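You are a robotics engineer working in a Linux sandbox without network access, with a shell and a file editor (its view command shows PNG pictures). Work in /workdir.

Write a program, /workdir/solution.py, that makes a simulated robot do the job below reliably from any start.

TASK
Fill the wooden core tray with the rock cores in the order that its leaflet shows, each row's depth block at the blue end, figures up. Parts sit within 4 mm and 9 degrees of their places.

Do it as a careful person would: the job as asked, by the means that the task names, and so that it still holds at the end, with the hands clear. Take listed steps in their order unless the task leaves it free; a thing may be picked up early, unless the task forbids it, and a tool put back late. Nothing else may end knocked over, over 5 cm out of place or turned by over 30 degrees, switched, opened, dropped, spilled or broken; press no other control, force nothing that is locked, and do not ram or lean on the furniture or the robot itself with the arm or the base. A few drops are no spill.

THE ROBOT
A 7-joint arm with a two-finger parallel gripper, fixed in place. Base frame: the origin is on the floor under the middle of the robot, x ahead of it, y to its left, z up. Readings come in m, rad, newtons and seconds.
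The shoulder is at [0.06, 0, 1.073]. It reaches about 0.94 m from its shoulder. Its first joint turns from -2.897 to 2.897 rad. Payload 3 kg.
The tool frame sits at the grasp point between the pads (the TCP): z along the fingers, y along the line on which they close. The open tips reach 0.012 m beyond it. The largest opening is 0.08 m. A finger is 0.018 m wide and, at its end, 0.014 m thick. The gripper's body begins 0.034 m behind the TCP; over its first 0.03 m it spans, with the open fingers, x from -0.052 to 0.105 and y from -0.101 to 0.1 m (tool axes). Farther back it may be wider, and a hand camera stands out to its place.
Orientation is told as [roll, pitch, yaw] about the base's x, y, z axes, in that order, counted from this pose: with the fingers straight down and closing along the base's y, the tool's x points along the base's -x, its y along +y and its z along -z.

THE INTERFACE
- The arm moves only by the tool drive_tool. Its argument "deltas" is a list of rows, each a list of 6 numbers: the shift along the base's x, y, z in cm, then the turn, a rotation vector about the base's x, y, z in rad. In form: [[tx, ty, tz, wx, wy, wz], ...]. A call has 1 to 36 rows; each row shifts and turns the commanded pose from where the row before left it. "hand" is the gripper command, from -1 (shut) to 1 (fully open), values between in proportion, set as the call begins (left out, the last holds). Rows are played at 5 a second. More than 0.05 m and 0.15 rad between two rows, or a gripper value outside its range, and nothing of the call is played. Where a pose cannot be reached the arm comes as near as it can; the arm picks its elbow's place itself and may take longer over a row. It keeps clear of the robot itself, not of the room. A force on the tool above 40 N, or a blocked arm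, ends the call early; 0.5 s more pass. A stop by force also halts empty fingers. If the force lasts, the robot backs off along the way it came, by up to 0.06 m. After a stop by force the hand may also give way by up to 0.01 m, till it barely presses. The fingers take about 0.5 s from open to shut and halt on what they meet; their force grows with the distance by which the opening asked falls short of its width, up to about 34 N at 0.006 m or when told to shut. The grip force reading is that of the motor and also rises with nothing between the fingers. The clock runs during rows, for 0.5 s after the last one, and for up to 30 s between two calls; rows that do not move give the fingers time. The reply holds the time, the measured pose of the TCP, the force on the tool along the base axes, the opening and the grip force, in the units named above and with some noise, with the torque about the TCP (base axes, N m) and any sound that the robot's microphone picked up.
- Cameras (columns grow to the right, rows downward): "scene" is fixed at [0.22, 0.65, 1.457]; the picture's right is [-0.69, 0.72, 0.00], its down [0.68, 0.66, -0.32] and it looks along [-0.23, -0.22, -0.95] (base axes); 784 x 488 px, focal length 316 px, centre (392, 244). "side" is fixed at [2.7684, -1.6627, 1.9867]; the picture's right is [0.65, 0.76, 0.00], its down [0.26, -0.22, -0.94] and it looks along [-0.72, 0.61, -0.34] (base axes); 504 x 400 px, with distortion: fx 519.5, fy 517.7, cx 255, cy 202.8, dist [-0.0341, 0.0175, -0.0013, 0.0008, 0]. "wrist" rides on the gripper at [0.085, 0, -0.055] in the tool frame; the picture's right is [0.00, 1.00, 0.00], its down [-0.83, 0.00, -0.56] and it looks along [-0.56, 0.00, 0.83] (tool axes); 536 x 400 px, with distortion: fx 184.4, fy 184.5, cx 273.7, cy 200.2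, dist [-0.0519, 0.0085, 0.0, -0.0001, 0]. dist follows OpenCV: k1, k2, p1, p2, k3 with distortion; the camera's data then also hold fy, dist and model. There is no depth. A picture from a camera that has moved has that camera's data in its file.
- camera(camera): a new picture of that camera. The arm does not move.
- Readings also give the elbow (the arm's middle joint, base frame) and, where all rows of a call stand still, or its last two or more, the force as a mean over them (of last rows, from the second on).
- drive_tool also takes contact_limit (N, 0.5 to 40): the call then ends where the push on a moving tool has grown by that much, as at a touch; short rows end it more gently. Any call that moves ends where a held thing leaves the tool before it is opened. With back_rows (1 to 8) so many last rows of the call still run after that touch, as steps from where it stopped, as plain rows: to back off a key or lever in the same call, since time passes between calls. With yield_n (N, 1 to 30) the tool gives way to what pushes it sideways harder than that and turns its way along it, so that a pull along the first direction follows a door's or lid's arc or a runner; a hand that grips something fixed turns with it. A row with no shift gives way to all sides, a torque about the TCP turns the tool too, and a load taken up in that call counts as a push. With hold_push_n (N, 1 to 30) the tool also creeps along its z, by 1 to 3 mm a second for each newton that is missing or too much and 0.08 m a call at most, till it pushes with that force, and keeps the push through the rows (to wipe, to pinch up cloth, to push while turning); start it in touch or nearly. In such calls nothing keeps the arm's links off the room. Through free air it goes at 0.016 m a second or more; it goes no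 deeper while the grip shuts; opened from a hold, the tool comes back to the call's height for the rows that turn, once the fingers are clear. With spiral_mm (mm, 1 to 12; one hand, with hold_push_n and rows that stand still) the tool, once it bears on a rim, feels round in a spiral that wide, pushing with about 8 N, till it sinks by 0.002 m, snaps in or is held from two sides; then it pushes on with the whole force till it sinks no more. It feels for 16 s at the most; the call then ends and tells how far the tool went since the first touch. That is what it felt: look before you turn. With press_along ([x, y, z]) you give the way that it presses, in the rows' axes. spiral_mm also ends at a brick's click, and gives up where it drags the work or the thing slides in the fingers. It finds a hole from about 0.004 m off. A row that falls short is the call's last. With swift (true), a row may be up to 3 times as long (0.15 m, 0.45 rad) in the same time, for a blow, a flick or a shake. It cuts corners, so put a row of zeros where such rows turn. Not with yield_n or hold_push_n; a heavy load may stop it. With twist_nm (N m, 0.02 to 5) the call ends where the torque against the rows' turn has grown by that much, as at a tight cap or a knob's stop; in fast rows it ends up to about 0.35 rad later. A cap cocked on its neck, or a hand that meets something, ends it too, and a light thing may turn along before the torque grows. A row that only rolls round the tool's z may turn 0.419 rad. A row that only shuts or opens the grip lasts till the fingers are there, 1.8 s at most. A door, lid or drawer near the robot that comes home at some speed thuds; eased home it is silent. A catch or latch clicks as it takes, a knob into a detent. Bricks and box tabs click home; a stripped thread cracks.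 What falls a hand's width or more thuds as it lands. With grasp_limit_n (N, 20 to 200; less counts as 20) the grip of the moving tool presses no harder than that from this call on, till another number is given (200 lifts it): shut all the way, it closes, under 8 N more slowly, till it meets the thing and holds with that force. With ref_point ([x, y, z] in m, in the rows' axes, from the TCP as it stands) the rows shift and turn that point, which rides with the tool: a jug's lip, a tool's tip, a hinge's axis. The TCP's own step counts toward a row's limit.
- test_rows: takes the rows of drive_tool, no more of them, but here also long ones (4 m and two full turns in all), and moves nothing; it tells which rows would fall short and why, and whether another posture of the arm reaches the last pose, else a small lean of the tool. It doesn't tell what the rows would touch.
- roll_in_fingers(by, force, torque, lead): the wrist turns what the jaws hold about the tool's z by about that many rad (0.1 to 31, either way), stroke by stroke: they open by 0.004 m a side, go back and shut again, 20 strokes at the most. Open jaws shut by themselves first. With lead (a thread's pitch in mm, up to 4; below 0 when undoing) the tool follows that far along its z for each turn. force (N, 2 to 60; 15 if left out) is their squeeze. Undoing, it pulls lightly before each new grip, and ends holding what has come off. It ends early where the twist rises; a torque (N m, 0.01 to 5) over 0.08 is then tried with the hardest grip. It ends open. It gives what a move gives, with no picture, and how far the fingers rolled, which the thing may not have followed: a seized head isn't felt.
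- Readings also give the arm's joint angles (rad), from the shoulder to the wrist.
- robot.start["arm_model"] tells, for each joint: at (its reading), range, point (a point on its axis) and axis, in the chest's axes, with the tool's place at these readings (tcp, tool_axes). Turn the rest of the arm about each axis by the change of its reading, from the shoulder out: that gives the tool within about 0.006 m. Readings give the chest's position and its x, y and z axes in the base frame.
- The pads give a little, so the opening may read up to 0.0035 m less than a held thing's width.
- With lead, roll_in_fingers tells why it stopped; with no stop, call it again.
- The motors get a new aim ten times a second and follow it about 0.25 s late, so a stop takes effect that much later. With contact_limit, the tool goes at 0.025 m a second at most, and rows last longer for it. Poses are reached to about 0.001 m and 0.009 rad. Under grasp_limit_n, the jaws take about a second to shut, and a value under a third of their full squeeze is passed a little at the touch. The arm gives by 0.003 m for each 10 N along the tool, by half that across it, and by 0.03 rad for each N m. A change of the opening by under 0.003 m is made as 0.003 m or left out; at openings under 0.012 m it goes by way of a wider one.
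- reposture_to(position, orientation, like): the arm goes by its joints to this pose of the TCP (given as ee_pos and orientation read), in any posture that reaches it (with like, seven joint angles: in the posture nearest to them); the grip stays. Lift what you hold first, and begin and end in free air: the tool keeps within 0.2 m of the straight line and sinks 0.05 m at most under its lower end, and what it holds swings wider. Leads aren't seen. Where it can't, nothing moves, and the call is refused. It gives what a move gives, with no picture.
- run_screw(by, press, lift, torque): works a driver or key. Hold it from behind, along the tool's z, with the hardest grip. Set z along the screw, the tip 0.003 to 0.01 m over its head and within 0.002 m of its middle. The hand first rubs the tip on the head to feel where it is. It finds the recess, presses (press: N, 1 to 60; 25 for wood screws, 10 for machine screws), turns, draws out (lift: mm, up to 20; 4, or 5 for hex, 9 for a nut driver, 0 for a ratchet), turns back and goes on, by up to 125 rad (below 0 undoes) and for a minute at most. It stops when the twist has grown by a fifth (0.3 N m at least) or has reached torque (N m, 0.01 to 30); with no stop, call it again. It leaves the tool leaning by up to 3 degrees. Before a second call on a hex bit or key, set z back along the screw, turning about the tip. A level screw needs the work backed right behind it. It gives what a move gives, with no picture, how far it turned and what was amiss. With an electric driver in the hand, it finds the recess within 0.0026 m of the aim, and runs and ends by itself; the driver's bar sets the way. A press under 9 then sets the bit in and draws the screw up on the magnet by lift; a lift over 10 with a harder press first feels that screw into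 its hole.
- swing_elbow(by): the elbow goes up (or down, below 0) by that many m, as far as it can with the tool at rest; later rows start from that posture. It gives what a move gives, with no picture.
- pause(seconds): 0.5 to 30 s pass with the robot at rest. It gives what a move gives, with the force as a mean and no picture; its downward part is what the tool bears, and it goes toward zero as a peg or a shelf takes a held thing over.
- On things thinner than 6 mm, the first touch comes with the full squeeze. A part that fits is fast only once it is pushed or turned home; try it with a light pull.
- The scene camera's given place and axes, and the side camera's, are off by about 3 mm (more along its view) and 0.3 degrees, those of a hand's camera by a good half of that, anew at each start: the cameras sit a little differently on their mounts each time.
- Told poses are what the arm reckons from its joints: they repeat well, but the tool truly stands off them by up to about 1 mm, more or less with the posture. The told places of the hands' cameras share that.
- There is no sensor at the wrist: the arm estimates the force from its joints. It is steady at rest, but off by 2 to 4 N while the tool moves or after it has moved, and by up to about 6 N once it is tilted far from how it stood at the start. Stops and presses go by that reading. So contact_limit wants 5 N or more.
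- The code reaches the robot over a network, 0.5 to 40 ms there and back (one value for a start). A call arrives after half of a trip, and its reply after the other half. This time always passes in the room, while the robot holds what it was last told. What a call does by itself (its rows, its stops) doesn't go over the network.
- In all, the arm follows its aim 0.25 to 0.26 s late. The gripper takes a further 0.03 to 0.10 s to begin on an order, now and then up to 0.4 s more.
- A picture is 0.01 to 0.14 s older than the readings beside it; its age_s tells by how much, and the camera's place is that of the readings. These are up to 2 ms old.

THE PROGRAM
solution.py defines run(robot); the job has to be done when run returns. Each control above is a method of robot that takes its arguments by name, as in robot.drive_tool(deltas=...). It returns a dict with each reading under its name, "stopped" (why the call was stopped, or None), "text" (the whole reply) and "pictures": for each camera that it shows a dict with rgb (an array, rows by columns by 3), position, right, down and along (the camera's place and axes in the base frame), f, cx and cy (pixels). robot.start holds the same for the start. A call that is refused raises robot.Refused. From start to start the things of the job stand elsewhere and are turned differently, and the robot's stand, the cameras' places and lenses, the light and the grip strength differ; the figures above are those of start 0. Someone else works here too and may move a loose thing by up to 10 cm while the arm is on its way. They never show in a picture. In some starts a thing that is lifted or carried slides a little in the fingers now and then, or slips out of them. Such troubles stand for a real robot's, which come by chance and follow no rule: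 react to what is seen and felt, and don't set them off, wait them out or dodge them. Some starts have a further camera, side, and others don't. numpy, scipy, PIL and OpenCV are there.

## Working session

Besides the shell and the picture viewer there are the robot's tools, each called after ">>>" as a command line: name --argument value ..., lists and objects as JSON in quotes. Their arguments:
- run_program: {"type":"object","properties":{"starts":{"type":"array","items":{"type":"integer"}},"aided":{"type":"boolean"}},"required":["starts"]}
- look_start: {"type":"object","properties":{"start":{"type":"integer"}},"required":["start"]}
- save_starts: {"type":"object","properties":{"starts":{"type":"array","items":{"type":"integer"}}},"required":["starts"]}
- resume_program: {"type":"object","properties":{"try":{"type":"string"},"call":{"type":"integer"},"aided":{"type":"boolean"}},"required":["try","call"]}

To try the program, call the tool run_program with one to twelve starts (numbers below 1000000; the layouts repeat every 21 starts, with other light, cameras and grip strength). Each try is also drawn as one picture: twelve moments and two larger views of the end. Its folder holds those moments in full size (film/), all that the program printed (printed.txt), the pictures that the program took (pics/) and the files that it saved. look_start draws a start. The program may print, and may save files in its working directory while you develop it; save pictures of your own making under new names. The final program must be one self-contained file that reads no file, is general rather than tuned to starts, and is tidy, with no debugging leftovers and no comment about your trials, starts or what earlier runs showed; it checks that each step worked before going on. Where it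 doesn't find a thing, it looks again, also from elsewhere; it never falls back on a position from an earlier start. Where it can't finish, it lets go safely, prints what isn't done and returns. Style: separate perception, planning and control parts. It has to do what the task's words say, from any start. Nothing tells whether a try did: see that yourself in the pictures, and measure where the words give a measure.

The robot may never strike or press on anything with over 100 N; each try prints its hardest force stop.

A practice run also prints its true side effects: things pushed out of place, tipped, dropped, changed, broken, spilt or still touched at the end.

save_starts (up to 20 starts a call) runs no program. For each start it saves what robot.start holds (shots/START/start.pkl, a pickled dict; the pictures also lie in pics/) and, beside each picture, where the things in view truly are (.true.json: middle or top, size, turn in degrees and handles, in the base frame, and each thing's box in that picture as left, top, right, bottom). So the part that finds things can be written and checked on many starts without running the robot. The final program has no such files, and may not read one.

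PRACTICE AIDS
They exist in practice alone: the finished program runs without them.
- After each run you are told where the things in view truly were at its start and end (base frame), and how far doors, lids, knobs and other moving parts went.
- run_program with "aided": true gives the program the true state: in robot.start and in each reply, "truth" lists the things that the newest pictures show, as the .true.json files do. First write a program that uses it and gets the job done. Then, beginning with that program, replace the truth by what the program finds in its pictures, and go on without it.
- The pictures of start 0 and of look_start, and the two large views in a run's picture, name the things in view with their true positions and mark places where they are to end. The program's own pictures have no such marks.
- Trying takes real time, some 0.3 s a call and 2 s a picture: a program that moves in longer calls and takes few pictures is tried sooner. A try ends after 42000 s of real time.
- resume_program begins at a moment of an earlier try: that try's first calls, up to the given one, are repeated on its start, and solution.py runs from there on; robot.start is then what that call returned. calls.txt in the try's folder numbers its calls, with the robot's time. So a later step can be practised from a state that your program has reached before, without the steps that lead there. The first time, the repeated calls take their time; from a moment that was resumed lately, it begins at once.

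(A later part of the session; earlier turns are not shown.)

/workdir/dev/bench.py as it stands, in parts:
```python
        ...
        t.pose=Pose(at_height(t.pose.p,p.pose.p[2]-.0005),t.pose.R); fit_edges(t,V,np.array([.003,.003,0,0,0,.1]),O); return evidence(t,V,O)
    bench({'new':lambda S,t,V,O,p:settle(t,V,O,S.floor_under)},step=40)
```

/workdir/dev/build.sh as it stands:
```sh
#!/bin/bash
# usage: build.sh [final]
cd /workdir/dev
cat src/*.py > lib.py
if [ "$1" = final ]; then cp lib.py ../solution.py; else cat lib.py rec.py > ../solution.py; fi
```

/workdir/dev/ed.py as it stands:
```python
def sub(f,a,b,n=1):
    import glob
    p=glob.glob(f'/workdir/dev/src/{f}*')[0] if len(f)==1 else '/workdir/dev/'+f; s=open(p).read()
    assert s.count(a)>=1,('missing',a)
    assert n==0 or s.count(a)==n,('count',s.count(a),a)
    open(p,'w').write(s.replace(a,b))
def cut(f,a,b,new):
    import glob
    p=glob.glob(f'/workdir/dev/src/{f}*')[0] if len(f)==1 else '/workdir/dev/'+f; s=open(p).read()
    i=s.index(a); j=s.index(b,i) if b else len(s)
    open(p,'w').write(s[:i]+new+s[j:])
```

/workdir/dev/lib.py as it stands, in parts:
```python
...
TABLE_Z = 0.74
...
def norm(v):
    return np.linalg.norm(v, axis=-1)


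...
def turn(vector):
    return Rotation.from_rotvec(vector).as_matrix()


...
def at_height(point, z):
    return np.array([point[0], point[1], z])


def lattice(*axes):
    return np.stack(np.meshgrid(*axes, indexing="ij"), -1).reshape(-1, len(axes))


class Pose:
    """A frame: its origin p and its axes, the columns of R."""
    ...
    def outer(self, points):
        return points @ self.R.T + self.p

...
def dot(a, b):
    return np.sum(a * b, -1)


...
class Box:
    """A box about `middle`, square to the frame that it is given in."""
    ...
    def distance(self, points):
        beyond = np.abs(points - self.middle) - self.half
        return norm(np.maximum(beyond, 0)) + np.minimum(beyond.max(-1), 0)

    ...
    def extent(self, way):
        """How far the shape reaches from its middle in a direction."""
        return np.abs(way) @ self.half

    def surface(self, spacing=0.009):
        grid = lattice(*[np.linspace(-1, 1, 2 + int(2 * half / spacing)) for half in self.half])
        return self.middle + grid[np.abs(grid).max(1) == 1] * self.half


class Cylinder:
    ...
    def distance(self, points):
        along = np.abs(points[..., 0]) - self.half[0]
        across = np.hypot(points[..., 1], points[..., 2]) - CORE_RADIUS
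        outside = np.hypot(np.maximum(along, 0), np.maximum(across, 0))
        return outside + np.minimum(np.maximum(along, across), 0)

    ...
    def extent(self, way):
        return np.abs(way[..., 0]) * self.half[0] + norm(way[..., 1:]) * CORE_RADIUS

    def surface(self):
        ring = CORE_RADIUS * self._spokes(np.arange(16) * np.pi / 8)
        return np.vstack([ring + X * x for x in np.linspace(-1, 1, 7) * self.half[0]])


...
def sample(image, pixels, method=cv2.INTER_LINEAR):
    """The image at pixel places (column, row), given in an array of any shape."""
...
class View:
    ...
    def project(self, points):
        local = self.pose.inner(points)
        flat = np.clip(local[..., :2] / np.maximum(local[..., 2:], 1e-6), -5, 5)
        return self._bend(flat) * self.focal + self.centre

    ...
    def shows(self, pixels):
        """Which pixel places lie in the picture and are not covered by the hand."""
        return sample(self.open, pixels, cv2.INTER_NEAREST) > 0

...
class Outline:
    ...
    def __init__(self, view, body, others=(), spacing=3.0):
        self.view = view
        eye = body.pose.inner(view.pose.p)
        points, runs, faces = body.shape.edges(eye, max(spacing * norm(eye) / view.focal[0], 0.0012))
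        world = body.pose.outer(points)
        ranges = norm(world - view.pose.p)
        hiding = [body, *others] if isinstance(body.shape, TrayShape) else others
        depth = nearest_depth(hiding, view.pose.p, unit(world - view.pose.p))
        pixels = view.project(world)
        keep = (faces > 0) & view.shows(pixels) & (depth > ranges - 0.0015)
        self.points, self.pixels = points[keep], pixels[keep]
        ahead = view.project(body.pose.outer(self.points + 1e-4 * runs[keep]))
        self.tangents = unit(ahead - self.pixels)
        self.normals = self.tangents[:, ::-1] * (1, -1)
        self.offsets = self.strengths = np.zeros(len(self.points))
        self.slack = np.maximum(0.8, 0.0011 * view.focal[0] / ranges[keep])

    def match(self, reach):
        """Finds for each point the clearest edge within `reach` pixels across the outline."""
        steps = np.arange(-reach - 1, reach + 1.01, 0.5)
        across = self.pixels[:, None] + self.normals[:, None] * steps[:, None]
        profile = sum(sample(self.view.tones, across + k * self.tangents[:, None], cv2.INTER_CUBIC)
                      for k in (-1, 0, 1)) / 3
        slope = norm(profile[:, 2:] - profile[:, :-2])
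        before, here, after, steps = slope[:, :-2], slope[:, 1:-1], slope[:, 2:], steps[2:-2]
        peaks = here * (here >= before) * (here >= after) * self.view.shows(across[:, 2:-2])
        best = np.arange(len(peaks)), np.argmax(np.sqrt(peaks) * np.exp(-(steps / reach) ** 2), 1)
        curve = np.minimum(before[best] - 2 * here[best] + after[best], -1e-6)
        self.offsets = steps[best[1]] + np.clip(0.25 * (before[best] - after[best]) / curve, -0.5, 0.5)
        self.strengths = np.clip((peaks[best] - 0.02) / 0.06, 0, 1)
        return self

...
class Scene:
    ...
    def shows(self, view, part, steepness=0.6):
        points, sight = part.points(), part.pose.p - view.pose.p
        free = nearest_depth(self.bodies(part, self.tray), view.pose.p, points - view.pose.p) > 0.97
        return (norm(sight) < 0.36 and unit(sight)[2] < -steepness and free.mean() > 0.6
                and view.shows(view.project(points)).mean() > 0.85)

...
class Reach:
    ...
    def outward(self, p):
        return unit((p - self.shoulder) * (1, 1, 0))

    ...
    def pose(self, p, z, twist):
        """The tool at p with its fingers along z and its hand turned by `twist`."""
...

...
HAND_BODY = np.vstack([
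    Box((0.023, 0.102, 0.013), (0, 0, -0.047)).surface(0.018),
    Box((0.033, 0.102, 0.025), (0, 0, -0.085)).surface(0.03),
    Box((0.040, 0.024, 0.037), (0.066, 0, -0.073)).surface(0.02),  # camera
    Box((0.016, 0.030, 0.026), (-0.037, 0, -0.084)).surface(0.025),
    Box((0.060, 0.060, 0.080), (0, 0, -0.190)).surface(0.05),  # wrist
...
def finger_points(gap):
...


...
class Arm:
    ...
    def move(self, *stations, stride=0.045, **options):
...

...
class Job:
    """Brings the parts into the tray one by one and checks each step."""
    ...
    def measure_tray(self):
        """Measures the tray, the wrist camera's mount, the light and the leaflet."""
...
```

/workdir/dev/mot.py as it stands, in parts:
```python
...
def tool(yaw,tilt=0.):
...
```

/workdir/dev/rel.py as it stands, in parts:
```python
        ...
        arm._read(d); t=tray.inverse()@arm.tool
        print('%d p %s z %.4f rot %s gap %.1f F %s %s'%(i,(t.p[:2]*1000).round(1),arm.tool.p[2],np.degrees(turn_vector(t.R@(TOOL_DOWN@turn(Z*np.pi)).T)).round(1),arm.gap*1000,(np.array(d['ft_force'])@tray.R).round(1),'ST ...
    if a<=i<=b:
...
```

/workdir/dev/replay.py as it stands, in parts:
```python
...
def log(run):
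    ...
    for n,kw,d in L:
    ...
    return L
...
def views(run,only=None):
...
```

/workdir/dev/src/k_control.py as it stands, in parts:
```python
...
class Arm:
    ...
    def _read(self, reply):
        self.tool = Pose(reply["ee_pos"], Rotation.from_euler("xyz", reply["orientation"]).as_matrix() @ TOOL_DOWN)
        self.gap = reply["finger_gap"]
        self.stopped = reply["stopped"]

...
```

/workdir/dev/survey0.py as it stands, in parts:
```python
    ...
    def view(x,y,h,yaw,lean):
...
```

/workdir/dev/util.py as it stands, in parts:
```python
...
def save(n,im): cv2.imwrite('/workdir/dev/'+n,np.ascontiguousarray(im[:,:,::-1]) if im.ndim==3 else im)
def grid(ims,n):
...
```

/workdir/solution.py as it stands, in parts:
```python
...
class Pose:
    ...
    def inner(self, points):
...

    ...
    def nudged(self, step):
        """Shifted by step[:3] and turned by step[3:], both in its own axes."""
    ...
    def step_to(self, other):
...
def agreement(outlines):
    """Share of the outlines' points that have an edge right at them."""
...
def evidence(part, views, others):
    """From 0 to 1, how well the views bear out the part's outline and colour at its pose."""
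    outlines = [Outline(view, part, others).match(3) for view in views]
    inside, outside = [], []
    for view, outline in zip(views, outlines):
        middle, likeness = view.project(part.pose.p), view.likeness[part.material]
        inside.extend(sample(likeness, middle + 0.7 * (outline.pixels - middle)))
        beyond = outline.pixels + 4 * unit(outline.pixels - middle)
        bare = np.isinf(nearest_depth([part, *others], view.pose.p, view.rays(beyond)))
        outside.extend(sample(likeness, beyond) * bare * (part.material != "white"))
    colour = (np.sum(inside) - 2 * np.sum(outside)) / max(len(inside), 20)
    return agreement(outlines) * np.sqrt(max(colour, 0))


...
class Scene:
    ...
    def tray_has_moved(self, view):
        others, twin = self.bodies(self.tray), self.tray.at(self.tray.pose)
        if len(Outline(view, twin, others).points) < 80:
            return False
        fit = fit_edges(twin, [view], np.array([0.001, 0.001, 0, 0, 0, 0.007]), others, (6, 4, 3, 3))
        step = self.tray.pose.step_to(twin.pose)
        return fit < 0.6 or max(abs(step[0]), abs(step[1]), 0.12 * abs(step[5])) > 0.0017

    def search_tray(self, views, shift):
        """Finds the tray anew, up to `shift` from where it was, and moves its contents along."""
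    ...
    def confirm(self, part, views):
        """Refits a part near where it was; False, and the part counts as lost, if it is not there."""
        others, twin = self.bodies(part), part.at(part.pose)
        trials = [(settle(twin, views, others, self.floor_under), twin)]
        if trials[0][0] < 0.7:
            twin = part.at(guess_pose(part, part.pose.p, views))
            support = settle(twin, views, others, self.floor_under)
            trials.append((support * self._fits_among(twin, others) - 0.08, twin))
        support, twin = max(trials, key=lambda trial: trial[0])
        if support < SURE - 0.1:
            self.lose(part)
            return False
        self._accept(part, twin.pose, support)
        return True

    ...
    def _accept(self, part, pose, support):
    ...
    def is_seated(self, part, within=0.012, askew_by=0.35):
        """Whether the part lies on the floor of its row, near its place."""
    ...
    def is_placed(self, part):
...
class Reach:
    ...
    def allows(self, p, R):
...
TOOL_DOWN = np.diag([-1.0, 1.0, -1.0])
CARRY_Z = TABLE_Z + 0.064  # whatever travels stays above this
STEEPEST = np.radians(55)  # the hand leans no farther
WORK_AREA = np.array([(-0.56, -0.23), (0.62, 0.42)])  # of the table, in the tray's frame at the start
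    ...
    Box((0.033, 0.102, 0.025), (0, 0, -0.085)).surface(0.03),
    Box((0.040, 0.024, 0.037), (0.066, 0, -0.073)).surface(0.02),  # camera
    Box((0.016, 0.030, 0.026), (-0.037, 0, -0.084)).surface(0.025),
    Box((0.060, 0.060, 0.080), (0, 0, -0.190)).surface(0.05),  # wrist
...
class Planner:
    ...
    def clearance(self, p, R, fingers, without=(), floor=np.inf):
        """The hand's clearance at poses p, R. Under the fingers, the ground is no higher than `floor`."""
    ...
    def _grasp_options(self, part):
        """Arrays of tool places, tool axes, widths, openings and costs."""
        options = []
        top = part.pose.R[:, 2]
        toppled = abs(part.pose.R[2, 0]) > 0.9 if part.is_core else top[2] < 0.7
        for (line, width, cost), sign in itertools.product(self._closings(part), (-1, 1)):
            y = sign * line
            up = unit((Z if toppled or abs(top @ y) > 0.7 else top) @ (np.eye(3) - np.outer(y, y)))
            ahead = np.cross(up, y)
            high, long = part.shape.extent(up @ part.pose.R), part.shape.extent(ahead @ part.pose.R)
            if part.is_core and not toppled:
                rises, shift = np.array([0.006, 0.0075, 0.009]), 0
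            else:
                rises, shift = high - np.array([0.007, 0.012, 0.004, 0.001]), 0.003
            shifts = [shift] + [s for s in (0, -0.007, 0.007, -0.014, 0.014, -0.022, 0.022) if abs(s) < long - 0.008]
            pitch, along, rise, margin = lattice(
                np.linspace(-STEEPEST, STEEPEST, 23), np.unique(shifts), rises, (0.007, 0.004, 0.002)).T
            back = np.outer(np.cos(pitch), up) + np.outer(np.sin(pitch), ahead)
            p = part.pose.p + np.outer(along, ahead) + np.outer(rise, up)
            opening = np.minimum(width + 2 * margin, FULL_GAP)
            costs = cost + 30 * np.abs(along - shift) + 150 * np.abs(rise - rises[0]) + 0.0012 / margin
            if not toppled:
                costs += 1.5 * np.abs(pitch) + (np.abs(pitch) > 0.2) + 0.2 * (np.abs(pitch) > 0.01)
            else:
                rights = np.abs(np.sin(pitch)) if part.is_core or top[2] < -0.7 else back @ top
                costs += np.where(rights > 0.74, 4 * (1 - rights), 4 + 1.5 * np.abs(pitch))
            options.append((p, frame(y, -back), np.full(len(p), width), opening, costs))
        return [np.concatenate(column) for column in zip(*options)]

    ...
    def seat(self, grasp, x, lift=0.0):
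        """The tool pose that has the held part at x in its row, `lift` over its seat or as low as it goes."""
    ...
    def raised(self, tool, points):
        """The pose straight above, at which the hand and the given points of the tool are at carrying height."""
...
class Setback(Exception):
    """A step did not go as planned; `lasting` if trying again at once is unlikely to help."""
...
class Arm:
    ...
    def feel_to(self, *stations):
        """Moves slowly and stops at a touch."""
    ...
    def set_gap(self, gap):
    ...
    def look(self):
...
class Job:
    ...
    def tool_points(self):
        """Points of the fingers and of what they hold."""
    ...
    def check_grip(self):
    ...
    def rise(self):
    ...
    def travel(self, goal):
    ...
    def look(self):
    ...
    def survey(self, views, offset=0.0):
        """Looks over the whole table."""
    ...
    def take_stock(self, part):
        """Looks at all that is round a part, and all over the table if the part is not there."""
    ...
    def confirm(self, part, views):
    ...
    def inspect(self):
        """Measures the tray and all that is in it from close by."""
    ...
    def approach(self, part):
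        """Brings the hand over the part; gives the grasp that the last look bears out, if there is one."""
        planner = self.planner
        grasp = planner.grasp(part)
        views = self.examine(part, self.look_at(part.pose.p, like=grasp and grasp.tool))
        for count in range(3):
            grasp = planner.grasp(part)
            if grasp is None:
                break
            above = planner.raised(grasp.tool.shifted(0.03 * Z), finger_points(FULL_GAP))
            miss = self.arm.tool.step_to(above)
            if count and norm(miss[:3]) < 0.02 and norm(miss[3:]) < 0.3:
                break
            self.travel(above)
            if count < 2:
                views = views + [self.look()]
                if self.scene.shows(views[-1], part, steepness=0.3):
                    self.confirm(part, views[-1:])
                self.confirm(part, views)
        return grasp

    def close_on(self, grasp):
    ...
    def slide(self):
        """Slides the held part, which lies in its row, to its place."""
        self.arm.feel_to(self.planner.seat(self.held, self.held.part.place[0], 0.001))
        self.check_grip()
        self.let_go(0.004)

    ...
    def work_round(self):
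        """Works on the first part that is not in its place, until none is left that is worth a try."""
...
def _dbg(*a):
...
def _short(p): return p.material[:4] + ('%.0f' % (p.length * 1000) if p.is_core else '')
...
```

View /workdir/dev/o.png

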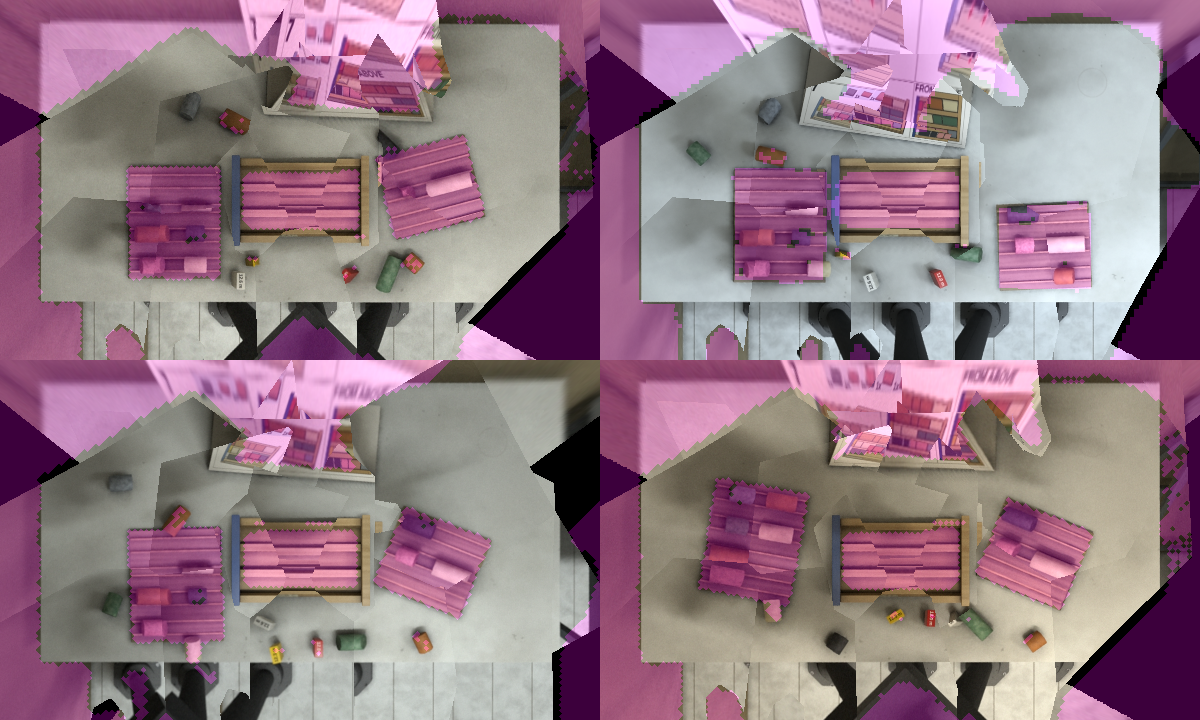

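View /workdir/dev/l.png

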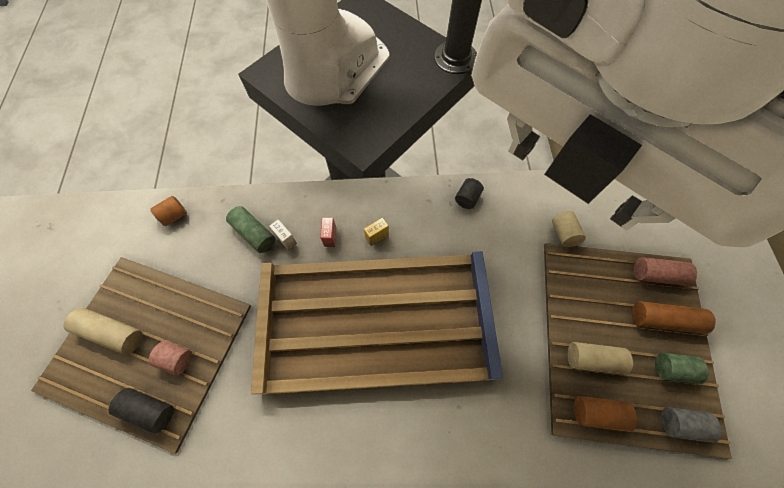

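```bash
cd /workdir/dev && cat > t9.py <<'E'
from replay import *
out=[]
for cx,cy in ((.138,-.103),(-.138,.07)):
  best=[]
  for run in ('011_start1','011_start3','011_start13'):
    L=log(run); calls=[i for i,(n,kw,d) in enumerate(L) if n=='camera' and 'state' in d.get('notes',{})]
    st=L[calls[-1]][2]['notes']['state']; lf=Pose(*st['leaflet']); arm,sc,V=views(L,calls)
    g=lf.outer(lattice(cx+np.linspace(-.07,.07,600),cy+np.linspace(.047,-.047,400),[0]).reshape(600,400,3).transpose(1,0,2))
    for v in V:
        v.pose=v.told@Pose(*st['mount']); px=v.project(g[50:-50:50,50:-50:50].reshape(-1,3))
        if v.shows(px).all(): best.append((cv2.contourArea(cv2.convexHull(px.astype(np.float32))),run,v.call,sample(v.rgb,v.project(g),cv2.INTER_CUBIC)))
    best=sorted(best,key=lambda b:-b[0])[:1]; del V
  print([b[:3] for b in best]); out+=best
util.save('o.png',np.clip(np.hstack([b[3] for b in out]),0,255).astype(np.uint8))
E
python t9.py; ls ../runs/00[345]*/pics | head -30
```

```text
[(15683.065328708457, '011_start3', 183)]
[(1947.9671450215392, '011_start1', 5)]
../runs/003_start1/pics:
000_scene.json
000_scene.png
000_side.json
000_side.png
000_wrist.json
000_wrist.png

../runs/004_start1/pics:
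000_scene.json
000_scene.png
000_side.json
000_side.png
000_wrist.json
000_wrist.png
003_wrist.json
003_wrist.png
005_wrist.json
005_wrist.png
008_wrist.json
008_wrist.png
010_wrist.json
010_wrist.png
012_wrist.json
012_wrist.png
015_wrist.json
015_wrist.png
017_wrist.json
017_wrist.png
020_wrist.json
```

View /workdir/dev/o.png

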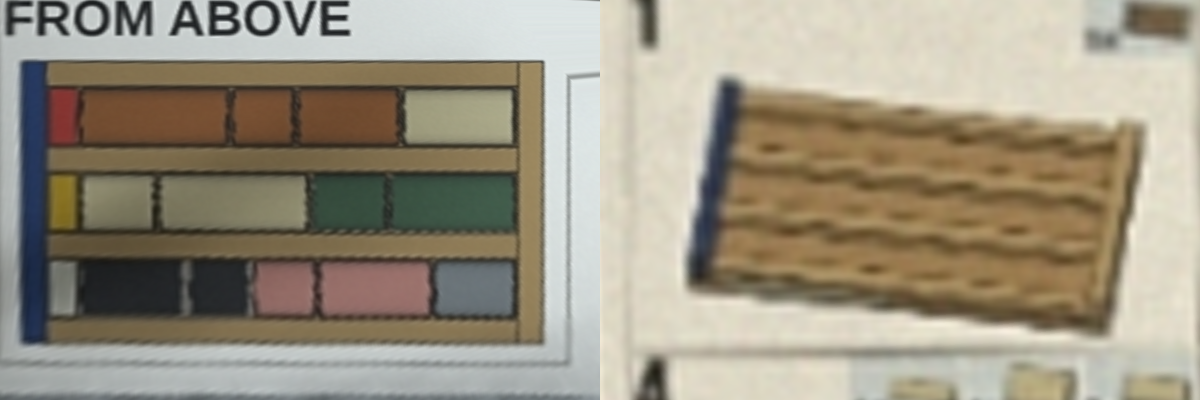

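```bash
cd /workdir/dev; cat > d.sh <<'E'
#!/bin/bash
# d.sh RUN a b
awk -F'[][]' -v a=$2 -v b=$3 '/^\[/ && $2>=a && $2<=b' /workdir/runs/$1/dbg.txt | grep -v Traceback | sed 's/  */ /g' | cut -c1-${4:-120}
E
chmod +x d.sh; ./d.sh 011_start13 103 127; ./d.sh 011_start1 63 106 | grep -v lettering;  ./d.sh 011_start4 230 237; ./d.sh 011_start3 69 96 | grep -v "confirm [^w]"
```

```text
[104] short stopped in row 7: the held thing left the tool; the commanded pose is now the measured one [0.1, -0.2, -4.1]
[104] SETBACK the 40 mm sandstone core left the fingers
[110] confirm lime96 True 2 [0.71, 0.72] err [0.4, -0.8, -0.4]
[110] confirm gran40 True 2 [0.76, 0.73] err [-0.1, -1.2, -0.4]
[110] review 3 missing []
[112] confirm sand40 True 1 [1.0, 1.0] err [-0.4, -0.7, -0.4]
[114] confirm sand40 True 1 [0.69, 0.95] err [-0.5, -0.4, -0.4]
[114] confirm sand40 False 2 [0.37, 0.36] none
[114] SETBACK the 40 mm sandstone core is not where it was
[120] confirm lime96 True 2 [0.71, 0.69] err [1.2, -0.4, -0.4]
[120] confirm basa68 True 1 [0.77, 0.79] err [0.2, 0.0, -0.4]
[120] confirm gran40 True 2 [0.82, 0.8] err [0.3, -0.9, -0.4]
[120] review 3 missing []
[122] confirm sand40 True 1 [1.0, 1.0] err [-0.1, -0.6, -0.4]
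[124] confirm sand40 True 1 [0.97, 0.95] err [-0.4, -0.7, -0.4]
[124] confirm sand40 True 2 [0.98, 0.98] err [-0.3, -0.7, -0.4]
[64] confirm whit True 1 [0.26, 0.64] err [-5.9, 122.1, -9.8]
[68] confirm lime48 True 3 [0.66, 0.64] err [1.2, -0.2, -0.8]
[70] confirm whit False 1 [0.32, 0.46] none
[70] SETBACK the white depth block is not where it was
[76] confirm lime48 True 3 [0.65, 0.65] err [1.5, -0.2, -0.8]
[76] confirm gran72 True 3 [0.88, 0.88] err [0.6, 0.3, -0.8]
[76] review 3 missing []
[78] confirm whit True 1 [1.0, 1.0] err [0.7, -0.5, -0.8]
[80] confirm whit True 1 [0.99, 0.99] err [1.3, -0.4, -0.8]
[80] confirm whit True 2 [1.0, 0.99] err [0.8, -0.4, -0.8]
[86] held True [0.96, 0.99, 0.99] [0.0, -0.0, -0.0] err [0.3, -0.3, -0.4]
[93] confirm whit True 1 [0.99, 0.99] err [-0.6, 0.1, -0.8]
[93] confirm yell True 1 [0.68, 0.98] err [-1.1, 0.3, 1.6]
[93] SEAT whit [0.3, 0.8, 0.0] 0.2 deg
[95] confirm yell True 1 [0.8, 0.72] err [-0.0, 0.4, -0.8]
[95] confirm red True 1 [0.89, 0.65] err [-0.3, -0.1, -0.8]
[95] confirm whit True 1 [0.9, 0.93] err [-0.7, 0.1, -0.8]
[97] confirm yell True 1 [0.94, 0.92] err [0.5, -0.2, -0.8]
[97] confirm yell True 2 [0.85, 0.84] err [0.9, 0.0, -0.8]
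[103] SLID
[105] confirm yell True 1 [0.9, 0.91] err [-2.0, 0.2, -0.8]
[105] confirm whit True 1 [0.91, 0.9] err [-0.6, 0.1, -0.8]
[105] confirm red True 1 [0.97, 0.71] err [-2.0, 0.3, -0.8]
[105] SEAT yell [-0.5, 0.3, 0.0] 0.6 deg
[231] confirm schi80 True 1 [1.0, 1.0] err [0.0, 0.2, -0.7]
[231] confirm schi48 True 1 [0.95, 0.87] err [0.4, 0.1, -0.7]
[231] confirm sand65 True 1 [0.92, 0.66] err [1.1, -2.1, -0.7]
[231] confirm lime72 True 1 [0.99, 0.93] err [-0.6, -0.0, -0.7]
[231] SEAT schi80 [-1.1, -0.2, 0.0] 0.2 deg
[233] confirm basa68 True 1 [0.96, 0.98] err [-0.0, 0.1, -0.7]
[233] confirm gran40 True 1 [0.94, 0.94] err [0.1, 0.4, -0.7]
[235] confirm basa68 True 1 [0.94, 0.99] err [0.1, 0.4, -0.7]
[235] confirm basa68 True 2 [0.98, 0.97] err [0.1, 0.2, -0.7]
[237] short stopped in row 14: the force on the tool changed by as much as was asked; the commanded pose now lies on the
[237] SETBACK the hand met something on its way to the 68 mm basalt core
[71] short stopped in row 12: the held thing left the tool; the commanded pose is now the measured one [-0.1, 0.2, -0.6]
[71] SETBACK the white depth block left the fingers
[77] review 3 missing []
[79] confirm whit True 1 [0.75] err [0.7, -0.9, 3.6]
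[79] lettering [0.2, -0.0, 1.0] 0.142
[81] confirm whit True 1 [0.53, 0.85] err [0.6, -0.5, -0.0]
[81] confirm whit True 2 [0.95] err [0.6, 0.8, 0.0]
[83] confirm whit True 1 [1.0] err [0.7, 2.3, 1.5]
[83] confirm whit True 3 [0.97] err [0.6, 0.8, 0.0]
[87] ASIDE whit [-0.0697, -0.1578, 0.0315]
[89] held True [0.99, 0.99, 0.98] [-0.0, -0.0, 0.0] err [0.2, 0.4, 0.2]
```

```bash
cd /workdir/dev && python - <<'E'
from replay import *
L=log('011_start4')
for c in (236,237,249,250,262,263,264): print(c,np.round(L[c][2]['ee_pos'],4),L[c][2]['ft_force'],L[c][2]['wrist_torque'],L[c][2]['finger_gap'],np.round(L[c][2]['joint angles'],2))
print([(c,t['centre'],t['yaw']) for c in (235,239,252,261) for t in L[c][2]['truth'] if t['name']=='long basalt core'])
arm,sc,V=views(L,[233,235,248,261]); util.save('o.png',util.grid([v.rgb[60:340,130:420].astype(np.uint8) for v in V],4))
from ed import *
sub('bench.py',"step=40)","step=40,runs=('011_start1','011_start3','011_start4','011_start13'))")
E
python bench.py; python - <<'E'
import os; os.chdir('/workdir/dev')
from ed import *
sub('d','''        self.offsets = self.strengths''','''        crevice = np.any([other.distance(world[keep]) < 0.006 for other in others if isinstance(body, Part)], 0)
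        crown = view.project(body.pose.p + Z * body.shape.extent(body.pose.R[2]))
        self.darker = crevice * np.sign(dot(self.normals, self.pixels - crown))  # the side that is in shade
        self.offsets = self.strengths''')
sub('d','''        best = np.arange(len(peaks)), np.argmax(np.sqrt(peaks) * np.exp(-(steps / reach) ** 2), 1)
''','''        unlikely = (profile[:, 3:-1, 0] - profile[:, 1:-3, 0]) * self.darker[:, None] > 0
        best = np.arange(len(peaks)), np.argmax(np.sqrt(peaks) * np.exp(-(steps / reach) ** 2 - unlikely), 1)
''')
E
./build.sh; python bench.py
```

```text
236 [0.9265 0.0773 0.8194] [0.9, -0.1, -0.3] [0.0, 0.18, 0.09] 0.0799 [ 0.01  1.22  0.13  1.01  0.07  0.33 -3.46]
237 [0.9273 0.0775 0.7767] [0.8, 1.4, 0.9] [-0.14, 0.18, 0.0] 0.0799 [ 0.01  1.34  0.15  0.88  0.05  0.33 -3.46]
249 [0.9267 0.0773 0.8201] [2.0, 1.2, 0.8] [-0.07, 0.24, 0.05] 0.0799 [-0.03  1.22  0.19  1.01 -0.04  0.33 -3.4 ]
250 [0.9267 0.0781 0.7768] [0.4, 1.0, 4.7] [-0.13, 0.74, -0.11] 0.0799 [-0.03  1.35  0.21  0.89 -0.06  0.33 -3.42]
262 [0.9211 0.0751 0.8197] [0.6, 0.8, 0.1] [-0.17, 0.15, -0.01] 0.0799 [ 0.22  1.27 -0.28  0.83  0.51  0.66 -0.42]
263 [0.9207 0.0749 0.7743] [2.0, 1.3, 2.5] [-0.14, 0.23, 0.04] 0.0799 [ 0.19  1.4  -0.27  0.7   0.5   0.65 -0.4 ]
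264 [0.9209 0.0753 0.7746] [1.9, 1.6, 2.4] [-0.31, 0.31, 0.11] 0.0691 [ 0.19  1.4  -0.26  0.7   0.5   0.65 -0.41]
[(235, [0.934, 0.079, 0.766], -67.0), (239, [0.934, 0.079, 0.766], -67.0), (252, [0.934, 0.079, 0.766], -67.0), (261, [0.934, 0.079, 0.766], -67.0)]
freeblock new 38 mean [-0.1  0.  -0.7] rms [0.77 0.54 0.7  0.53] max [1.7 1.3 0.8 1.6] ev [0.36 0.79 0.93] [(13, 30, 0, 1.7), (13, 32, 0, 1.4), (1, 80, 2, -1.3)]
freecore new 216 mean [-0.4 -0.2 -0.6] rms [0.76 0.61 0.73 0.71] max [2.6 3.2 2.6 4.8] ev [0.36 0.6  0.89] [(1, 76, 14, 2.6), (13, 152, 6, 2.0), (13, 154, 9, -2.0)]
trayblock new 102 mean [ 0.1 -0.2 -0.7] rms [0.94 0.69 0.7  1.38] max [3.2 2.2 0.8 6. ] ev [0.4  0.66 0.88] [(13, 305, 1, 3.2), (13, 344, 1, 3.0), (1, 105, 1, 2.3)]
traycore new 393 mean [-0.2  0.  -0.6] rms [0.83 0.75 0.66 0.88] max [3.5 3.3 0.8 5.9] ev [0.56 0.69 0.93] [(4, 244, 5, -3.5), (3, 437, 5, 2.9), (3, 343, 8, -2.6)]
freeblock new 38 mean [-0.1  0.  -0.7] rms [0.77 0.54 0.7  0.53] max [1.7 1.3 0.8 1.6] ev [0.36 0.79 0.93] [(13, 30, 0, 1.7), (13, 32, 0, 1.4), (1, 80, 2, -1.3)]
freecore new 216 mean [-0.4 -0.2 -0.6] rms [0.76 0.61 0.73 0.71] max [2.6 3.2 2.6 4.8] ev [0.36 0.6  0.89] [(1, 76, 14, 2.6), (13, 152, 6, 2.0), (13, 154, 9, -2.0)]
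trayblock new 102 mean [-0.  -0.3 -0.7] rms [0.81 0.81 0.7  1.32] max [1.8 5.1 0.8 4.2] ev [0.57 0.67 0.87] [(13, 271, 1, -1.8), (13, 342, 1, -1.8), (13, 79, 0, 1.7)]
traycore new 393 mean [-0.2  0.1 -0.6] rms [0.76 0.66 0.66 0.59] max [2.8 4.  0.8 3.8] ev [0.54 0.73 0.92] [(1, 343, 7, -2.8), (3, 288, 3, -2.4), (4, 244, 5, -2.2)]
```

View /workdir/dev/o.png

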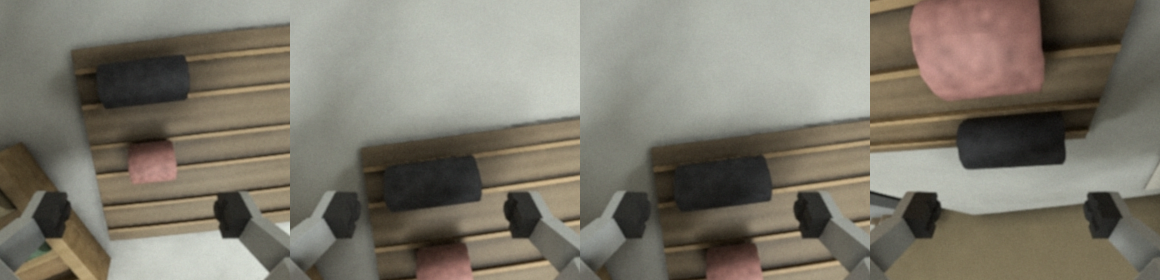

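```bash
cd /workdir/dev && cat lib.py > ../solution.py && cat >> ../solution.py <<'E'
def run(robot):
    job=Job(robot); arm=job.arm; job.measure_tray(); T=job.scene.tray.pose
    spot=T.outer(np.array([.46,.22,0]))
    o=arm.reach.outward(spot); spot=spot-o*(norm((spot-arm.reach.shoulder)[:2])-.70)
    spot=T.outer(np.array([.50,-.15,0])); print(spot)
    for axis,angles in ((Y,(35,40,45,50,55,60,68,-20,-25,-30,-40,-50)),(X,(25,35,-25,-35))):
        for a in angles:
            P=arm.reach.pose(at_height(spot,.86),-Z,1.57 if axis is Y else 0); R=P.R@turn(axis*np.radians(a))
            box=np.vstack([Box((.08,.102,.015),(.027,0,-.049)).surface(),HAND_BODY,finger_points(0)])
            z=TABLE_Z-(box@R.T)[:,2].min()
            ok=arm.move(Pose(P.p,R),Pose(at_height(spot,z+.012),R),gap=0,stride=.02)
            if not ok: print(a,'short'); continue
            arm.move(Pose(at_height(spot,.745),R),stride=.0015,contact_limit=6)
            r=robot.pause(seconds=.5)
            print('xy'[int(axis[1])],a,'camz %.2f'%R[2,0],'h %.1f'%((arm.tool.p[2]-TABLE_Z)*1e3),'model %.1f'%(-1e3*(HAND_BODY@R.T)[:,2].min()),'fing %.1f'%(-1e3*(finger_points(0)@R.T)[:,2].min()),r['ft_force'],np.round(np.array(r['wrist_torque'])@P.R,2),(arm.stopped or '')[:40])
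            arm.move(Pose(P.p,R),stride=.02)
E
```

```text
(no output)
```

>>> run_program --starts '[1]'

```text
start 1: the program ran to its end; ended at 192 s after 78 calls; force stops 0; side effects: none; picture: runs/012_start1/film.png
truly, at the start (base frame, m): red depth block middle [0.304, 0.191, 0.759], turned 2.0 degrees; long sandstone core middle [0.018, 0.612, 0.766], turned -45.0 degrees; short sandstone core middle [0.432, 0.104, 0.758], turned -86.0 degrees; medium sandstone core middle [0.355, 0.669, 0.758], turned -73.0 degrees; medium limestone core middle [0.145, 0.583, 0.766], turned -45.0 degrees; yellow depth block middle [0.15, 0.389, 0.759], turned 139.0 degrees; short limestone core middle [0.046, 0.484, 0.766], turned -45.0 degrees; long limestone core middle [0.644, 0.179, 0.766], turned -30.0 degrees; short schist core middle [0.067, 0.661, 0.766], turned -45.0 degrees; long schist core middle [0.376, 0.127, 0.758], turned -157.0 degrees; white depth block middle [0.09, 0.391, 0.759], turned -136.0 degrees; long basalt core middle [0.599, 0.352, 0.763], turned 93.0 degrees; short basalt core middle [0.095, 0.534, 0.766], turned -45.0 degrees; short granite core middle [0.549, 0.234, 0.766], turned -30.0 degrees; long granite core middle [-0.032, 0.562, 0.766], turned -45.0 degrees; gneiss core middle [0.307, 0.768, 0.758], turned -157.0 degrees
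truly, at the end (base frame, m): red depth block middle [0.304, 0.191, 0.759], turned 2.0 degrees; long sandstone core middle [0.018, 0.612, 0.766], turned -45.0 degrees; short sandstone core middle [0.432, 0.104, 0.758], turned -86.0 degrees; medium sandstone core middle [0.355, 0.669, 0.758], turned -73.0 degrees; medium limestone core middle [0.145, 0.583, 0.766], turned -45.0 degrees; yellow depth block middle [0.15, 0.389, 0.759], turned 139.0 degrees; short limestone core middle [0.046, 0.484, 0.766], turned -45.0 degrees; long limestone core middle [0.644, 0.179, 0.766], turned -30.0 degrees; short schist core middle [0.067, 0.661, 0.766], turned -45.0 degrees; long schist core middle [0.376, 0.127, 0.758], turned -157.0 degrees; white depth block middle [0.09, 0.391, 0.759], turned -136.0 degrees; long basalt core middle [0.599, 0.352, 0.763], turned 93.0 degrees; short basalt core middle [0.095, 0.534, 0.766], turned -45.0 degrees; short granite core middle [0.549, 0.234, 0.766], turned -30.0 degrees; long granite core middle [-0.032, 0.562, 0.766], turned -45.0 degrees; gneiss core middle [0.307, 0.768, 0.758], turned -157.0 degrees
[ 0.59157754 -0.04496754  0.73918351]
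y 35 camz 0.57 h 14.9 model -14.7 fing 15.4 [-0.7, 0.0, 2.6] [-0.   -0.16  0.15] stopped in row 13: the force on the tool
y 40 camz 0.64 h 15.0 model -10.4 fing 15.5 [1.0, 0.4, 2.7] [-0.11 -0.26  0.29] stopped in row 14: the force on the tool
y 45 camz 0.71 h 14.8 model -3.5 fing 15.3 [0.0, -0.3, 0.3] [-0.01 -0.11  0.11] stopped in row 14: the force on the tool
y 50 camz 0.77 h 14.7 model 3.3 fing 15.1 [1.8, -0.9, 1.1] [-0.09 -0.22  0.33] stopped in row 16: the force on the tool
y 55 camz 0.82 h 16.5 model 10.1 fing 14.8 [0.6, -1.5, -1.4] [-0.07 -0.06  0.08] stopped in row 18: the force on the tool
y 60 camz 0.87 h 22.2 model 16.9 fing 14.3 [1.3, -0.8, -0.6] [-0.16 -0.05  0.23] stopped in row 19: the force on the tool
y 68 camz 0.93 h 31.1 model 27.4 fing 13.4 [0.0, -0.8, 0.5] [-0.11 -0.26  0.28] stopped in row 19: the force on the tool
y -20 camz -0.34 h 14.5 model 2.4 fing 14.7 [-3.3, -1.8, 3.2] [ 0.22 -0.1   0.13] stopped in row 13: the force on the tool
y -25 camz -0.42 h 14.6 model 12.2 fing 15.1 [-0.9, 0.1, -0.1] [0.02 0.05 0.05] stopped in row 14: the force on the tool
y -30 camz -0.50 h 15.0 model 21.8 fing 15.3 [-3.7, -1.9, 1.9] [ 0.22 -0.1   0.15] stopped in row 19: the force on the tool
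y -40 camz -0.64 h 23.5 model 40.6 fing 15.5 [-2.9, -1.5, -1.7] [ 0.01 -0.18  0.32] stopped in row 5: the force on the tool 
y -50 camz -0.77 h 41.3 model 58.1 fing 15.1 [-2.5, -0.3, 0.7] [-0.04  0.06  0.23] stopped in row 29: the force on the tool
x 25 camz 0.00 h 16.6 model 12.3 fing 17.2 [-0.2, 1.1, 0.8] [-0.05 -0.01  0.01] stopped in row 13: the force on the tool
x 35 camz 0.00 h 24.1 model 30.7 fing 18.3 [0.0, -0.4, 0.5] [-0.16  0.18  0.05] stopped in row 19: the force on the tool
x -25 camz 0.00 h 16.6 model 12.3 fing 17.2 [-3.5, -0.2, 2.0] [ 0.07 -0.27  0.22] stopped in row 13: the force on the tool
x -35 camz 0.00 h 24.0 model 30.7 fing 18.3 [-1.2, 1.3, 1.2] [ 0.32 -0.05  0.02] stopped in row 20: the force on the tool
```

```bash
cd /workdir/dev && python - <<'E'
from ed import *
sub('i','Box((0.040, 0.024, 0.037), (0.066, 0, -0.073))','Box((0.039, 0.024, 0.031), (0.064, 0, -0.079))')
sub('i','Box((0.016, 0.030, 0.026), (-0.037, 0, -0.084)).surface(0.025)','Box((0.016, 0.036, 0.033), (-0.037, 0, -0.077)).surface(0.018)')
sub('i','np.radians(55)','np.radians(50)'); sub('i','STEEPEST, 23)','STEEPEST, 21)'); sub('i','rights > 0.74','rights > 0.7')
sub('f','''    return agreement(outlines) * np.sqrt(max(colour, 0))
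''','''    support = agreement(outlines) * np.sqrt(max(colour, 0))
    return support ** 1.8 if part.material == "white" else support  # the table has that colour, too
''')
sub('g','''        if trials[0][0] < 0.7:
''','''        seated = self.is_seated(part)
        if trials[0][0] < (0.55 if seated else 0.7):
''')
sub('g','''            return False
        self._accept(part, twin.pose, support)
''','''            return False
        step = part.pose.step_to(twin.pose)
        if seated and norm(step[:3]) < 0.0035 and norm(step[3:]) < 0.1:
            twin.pose = part.pose.nudged(step * len(views) / (len(views) + 1.5))
        self._accept(part, twin.pose, support)
''')
sub('m','''                views = views + [self.look()]
                if self.scene.shows(views[-1], part, steepness=0.3):
                    self.confirm(part, views[-1:])
                self.confirm(part, views)
''','''                views, before = views + [self.look()], part.pose.p
                if self.scene.shows(views[-1], part, steepness=0.3):
                    self.confirm(part, views[-1:])
                if norm(part.pose.p - before) > 0.008:
                    raise Setback(f"the {part.name} has moved")
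                self.confirm(part, views)
''')
sub('m','''        self.arm.feel_to(self.planner.seat(self.held, self.held.part.place[0], 0.001))
''','''        x = self.scene.tray.pose.inner(self.arm.tool.outer(self.held.grip.p))[0]
        place = self.held.part.place[0]
        self.arm.feel_to(self.planner.seat(self.held, np.clip(x, place - 0.0006, place + 0.0006), 0.001))
''')
E
./build.sh
cat > mischief.py <<'E'

# ---- development only: makes trouble on purpose, to practise recovery ----
def _drop(job, part, at, yaw, pitch, roll=0, h=.006):
    """takes the part and lets it go over tray-frame place `at`, tilted"""
    g = job.approach(part); job.close_on(g); job.rise(); T = job.scene.tray.pose
    for flip in (0, np.pi):
        R = T.R @ turn(Z * (yaw + flip)) @ TOOL_DOWN @ turn(Y * pitch) @ turn(X * roll)
        p = T.outer(np.array(at)) + Z * (h + part.shape.extent((R @ g.grip.R)[2])) - R @ g.grip.p
        if job.arm.reach.allows(p, R): break
    while job.planner.clearance(p[None], R[None], finger_points(.05))[0] < .002: p = p + .002 * Z
    job.travel(job.planner.raised(Pose(p, R), job.tool_points())); job.arm.feel_to(Pose(p, R)); job.check_grip()
    job.held = None; job.arm.set_gap(.05); part.last_seen = at_height(p, .76); job.rise(); _dbg('MISCHIEF', _short(part))
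def _fill(self):
    self.survey(self.measure_tray()); P = self.scene.parts; first = P[:_COUNT]
    self.scene.undone = lambda: [p for p in first if not self.scene.is_placed(p)]
    for k, *a in _PLAN:
        try: _drop(self, P[k], *a)
        except Setback as s: print('mischief failed', s)
        self.take_stock(P[k])
    self.work_round(); self.inspect()
Job.fill = _fill
E
cat mischief.py >> ../solution.py; cat >> ../solution.py <<'E'
_COUNT=5
_PLAN=[(0,(-.124,0,.015),np.pi,1.0),(1,(.05,.055,.015),0,1.0),(2,(.22,-.17,0),1.57,0,.95),(3,(-.02,.1125,0),0,0,-.3),(4,(-.05,-.16,0),0,1.05)]
E
```

```text
(no output)
```

>>> run_program --starts '[2]' --aided true

```text
start 2: the program ran to its end; ended at 1514 s after 467 calls; force stops 0; side effects: none; picture: runs/013_start2/film.png
truly, at the start (base frame, m): red depth block middle [0.317, 0.24, 0.759], turned 164.0 degrees; long sandstone core middle [-0.017, 0.707, 0.766], turned -44.0 degrees; short sandstone core middle [0.498, 0.04, 0.758], turned -170.0 degrees; medium sandstone core middle [0.3, 0.743, 0.758], turned -19.0 degrees; medium limestone core middle [0.11, 0.681, 0.766], turned -44.0 degrees; yellow depth block middle [0.163, 0.422, 0.759], turned 67.0 degrees; short limestone core middle [0.115, 0.513, 0.758], turned -60.0 degrees; long limestone core middle [0.649, 0.196, 0.766], turned -22.0 degrees; short schist core middle [0.031, 0.757, 0.766], turned -44.0 degrees; long schist core middle [0.37, 0.156, 0.758], turned -65.0 degrees; white depth block middle [0.345, 0.285, 0.759], turned -152.0 degrees; long basalt core middle [0.573, 0.301, 0.766], turned -22.0 degrees; short basalt core middle [0.061, 0.631, 0.766], turned -44.0 degrees; short granite core middle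 [0.546, 0.236, 0.766], turned -22.0 degrees; long granite core middle [-0.066, 0.657, 0.766], turned -44.0 degrees; gneiss core middle [0.135, 0.832, 0.762], turned -166.0 degrees
truly, at the end (base frame, m): red depth block middle [0.283, 0.622, 0.774], turned 46.0 degrees; long sandstone core middle [0.434, 0.569, 0.758], turned 135.0 degrees; short sandstone core middle [0.603, 0.061, 0.758], turned -113.0 degrees; medium sandstone core middle [0.3, 0.743, 0.758], turned -19.0 degrees; medium limestone core middle [0.11, 0.681, 0.766], turned -44.0 degrees; yellow depth block middle [0.245, 0.585, 0.774], turned -135.0 degrees; short limestone core middle [0.115, 0.513, 0.758], turned -60.0 degrees; short schist core middle [0.031, 0.757, 0.766], turned -44.0 degrees; long schist core middle [0.37, 0.156, 0.758], turned -65.0 degrees; white depth block middle [0.205, 0.545, 0.774], turned -135.0 degrees; short basalt core middle [0.061, 0.631, 0.766], turned -44.0 degrees; short granite core middle [0.546, 0.236, 0.766], turned -22.0 degrees; long granite core middle [-0.066, 0.657, 0.766], turned -44.0 degrees; gneiss core middle [0.135, 0.832, 0.762], turned -166.0 degrees; wooden core tray middle [0.343, 0.484, 0.76], turned -45.0 degrees; core tray leaflet middle [0.555, 0.619, 0.873], turned -45.0 degrees
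Setback: the arm did not arrive (it fell short).
Setback: the arm did not arrive (it fell short).
Setback: the arm did not arrive (it fell short).
Setback: the arm did not arrive (it fell short).
Setback: the arm did not arrive (it fell short).
Setback: the arm did not arrive (it fell short).
Setback: the arm did not arrive (it fell short).
Setback: the arm did not arrive (it fell short).
Setback: the arm did not arrive (it fell short).
Stopped: the arm did not arrive (it fell short).
Not in place: 95 mm sandstone core, 40 mm sandstone core.
```

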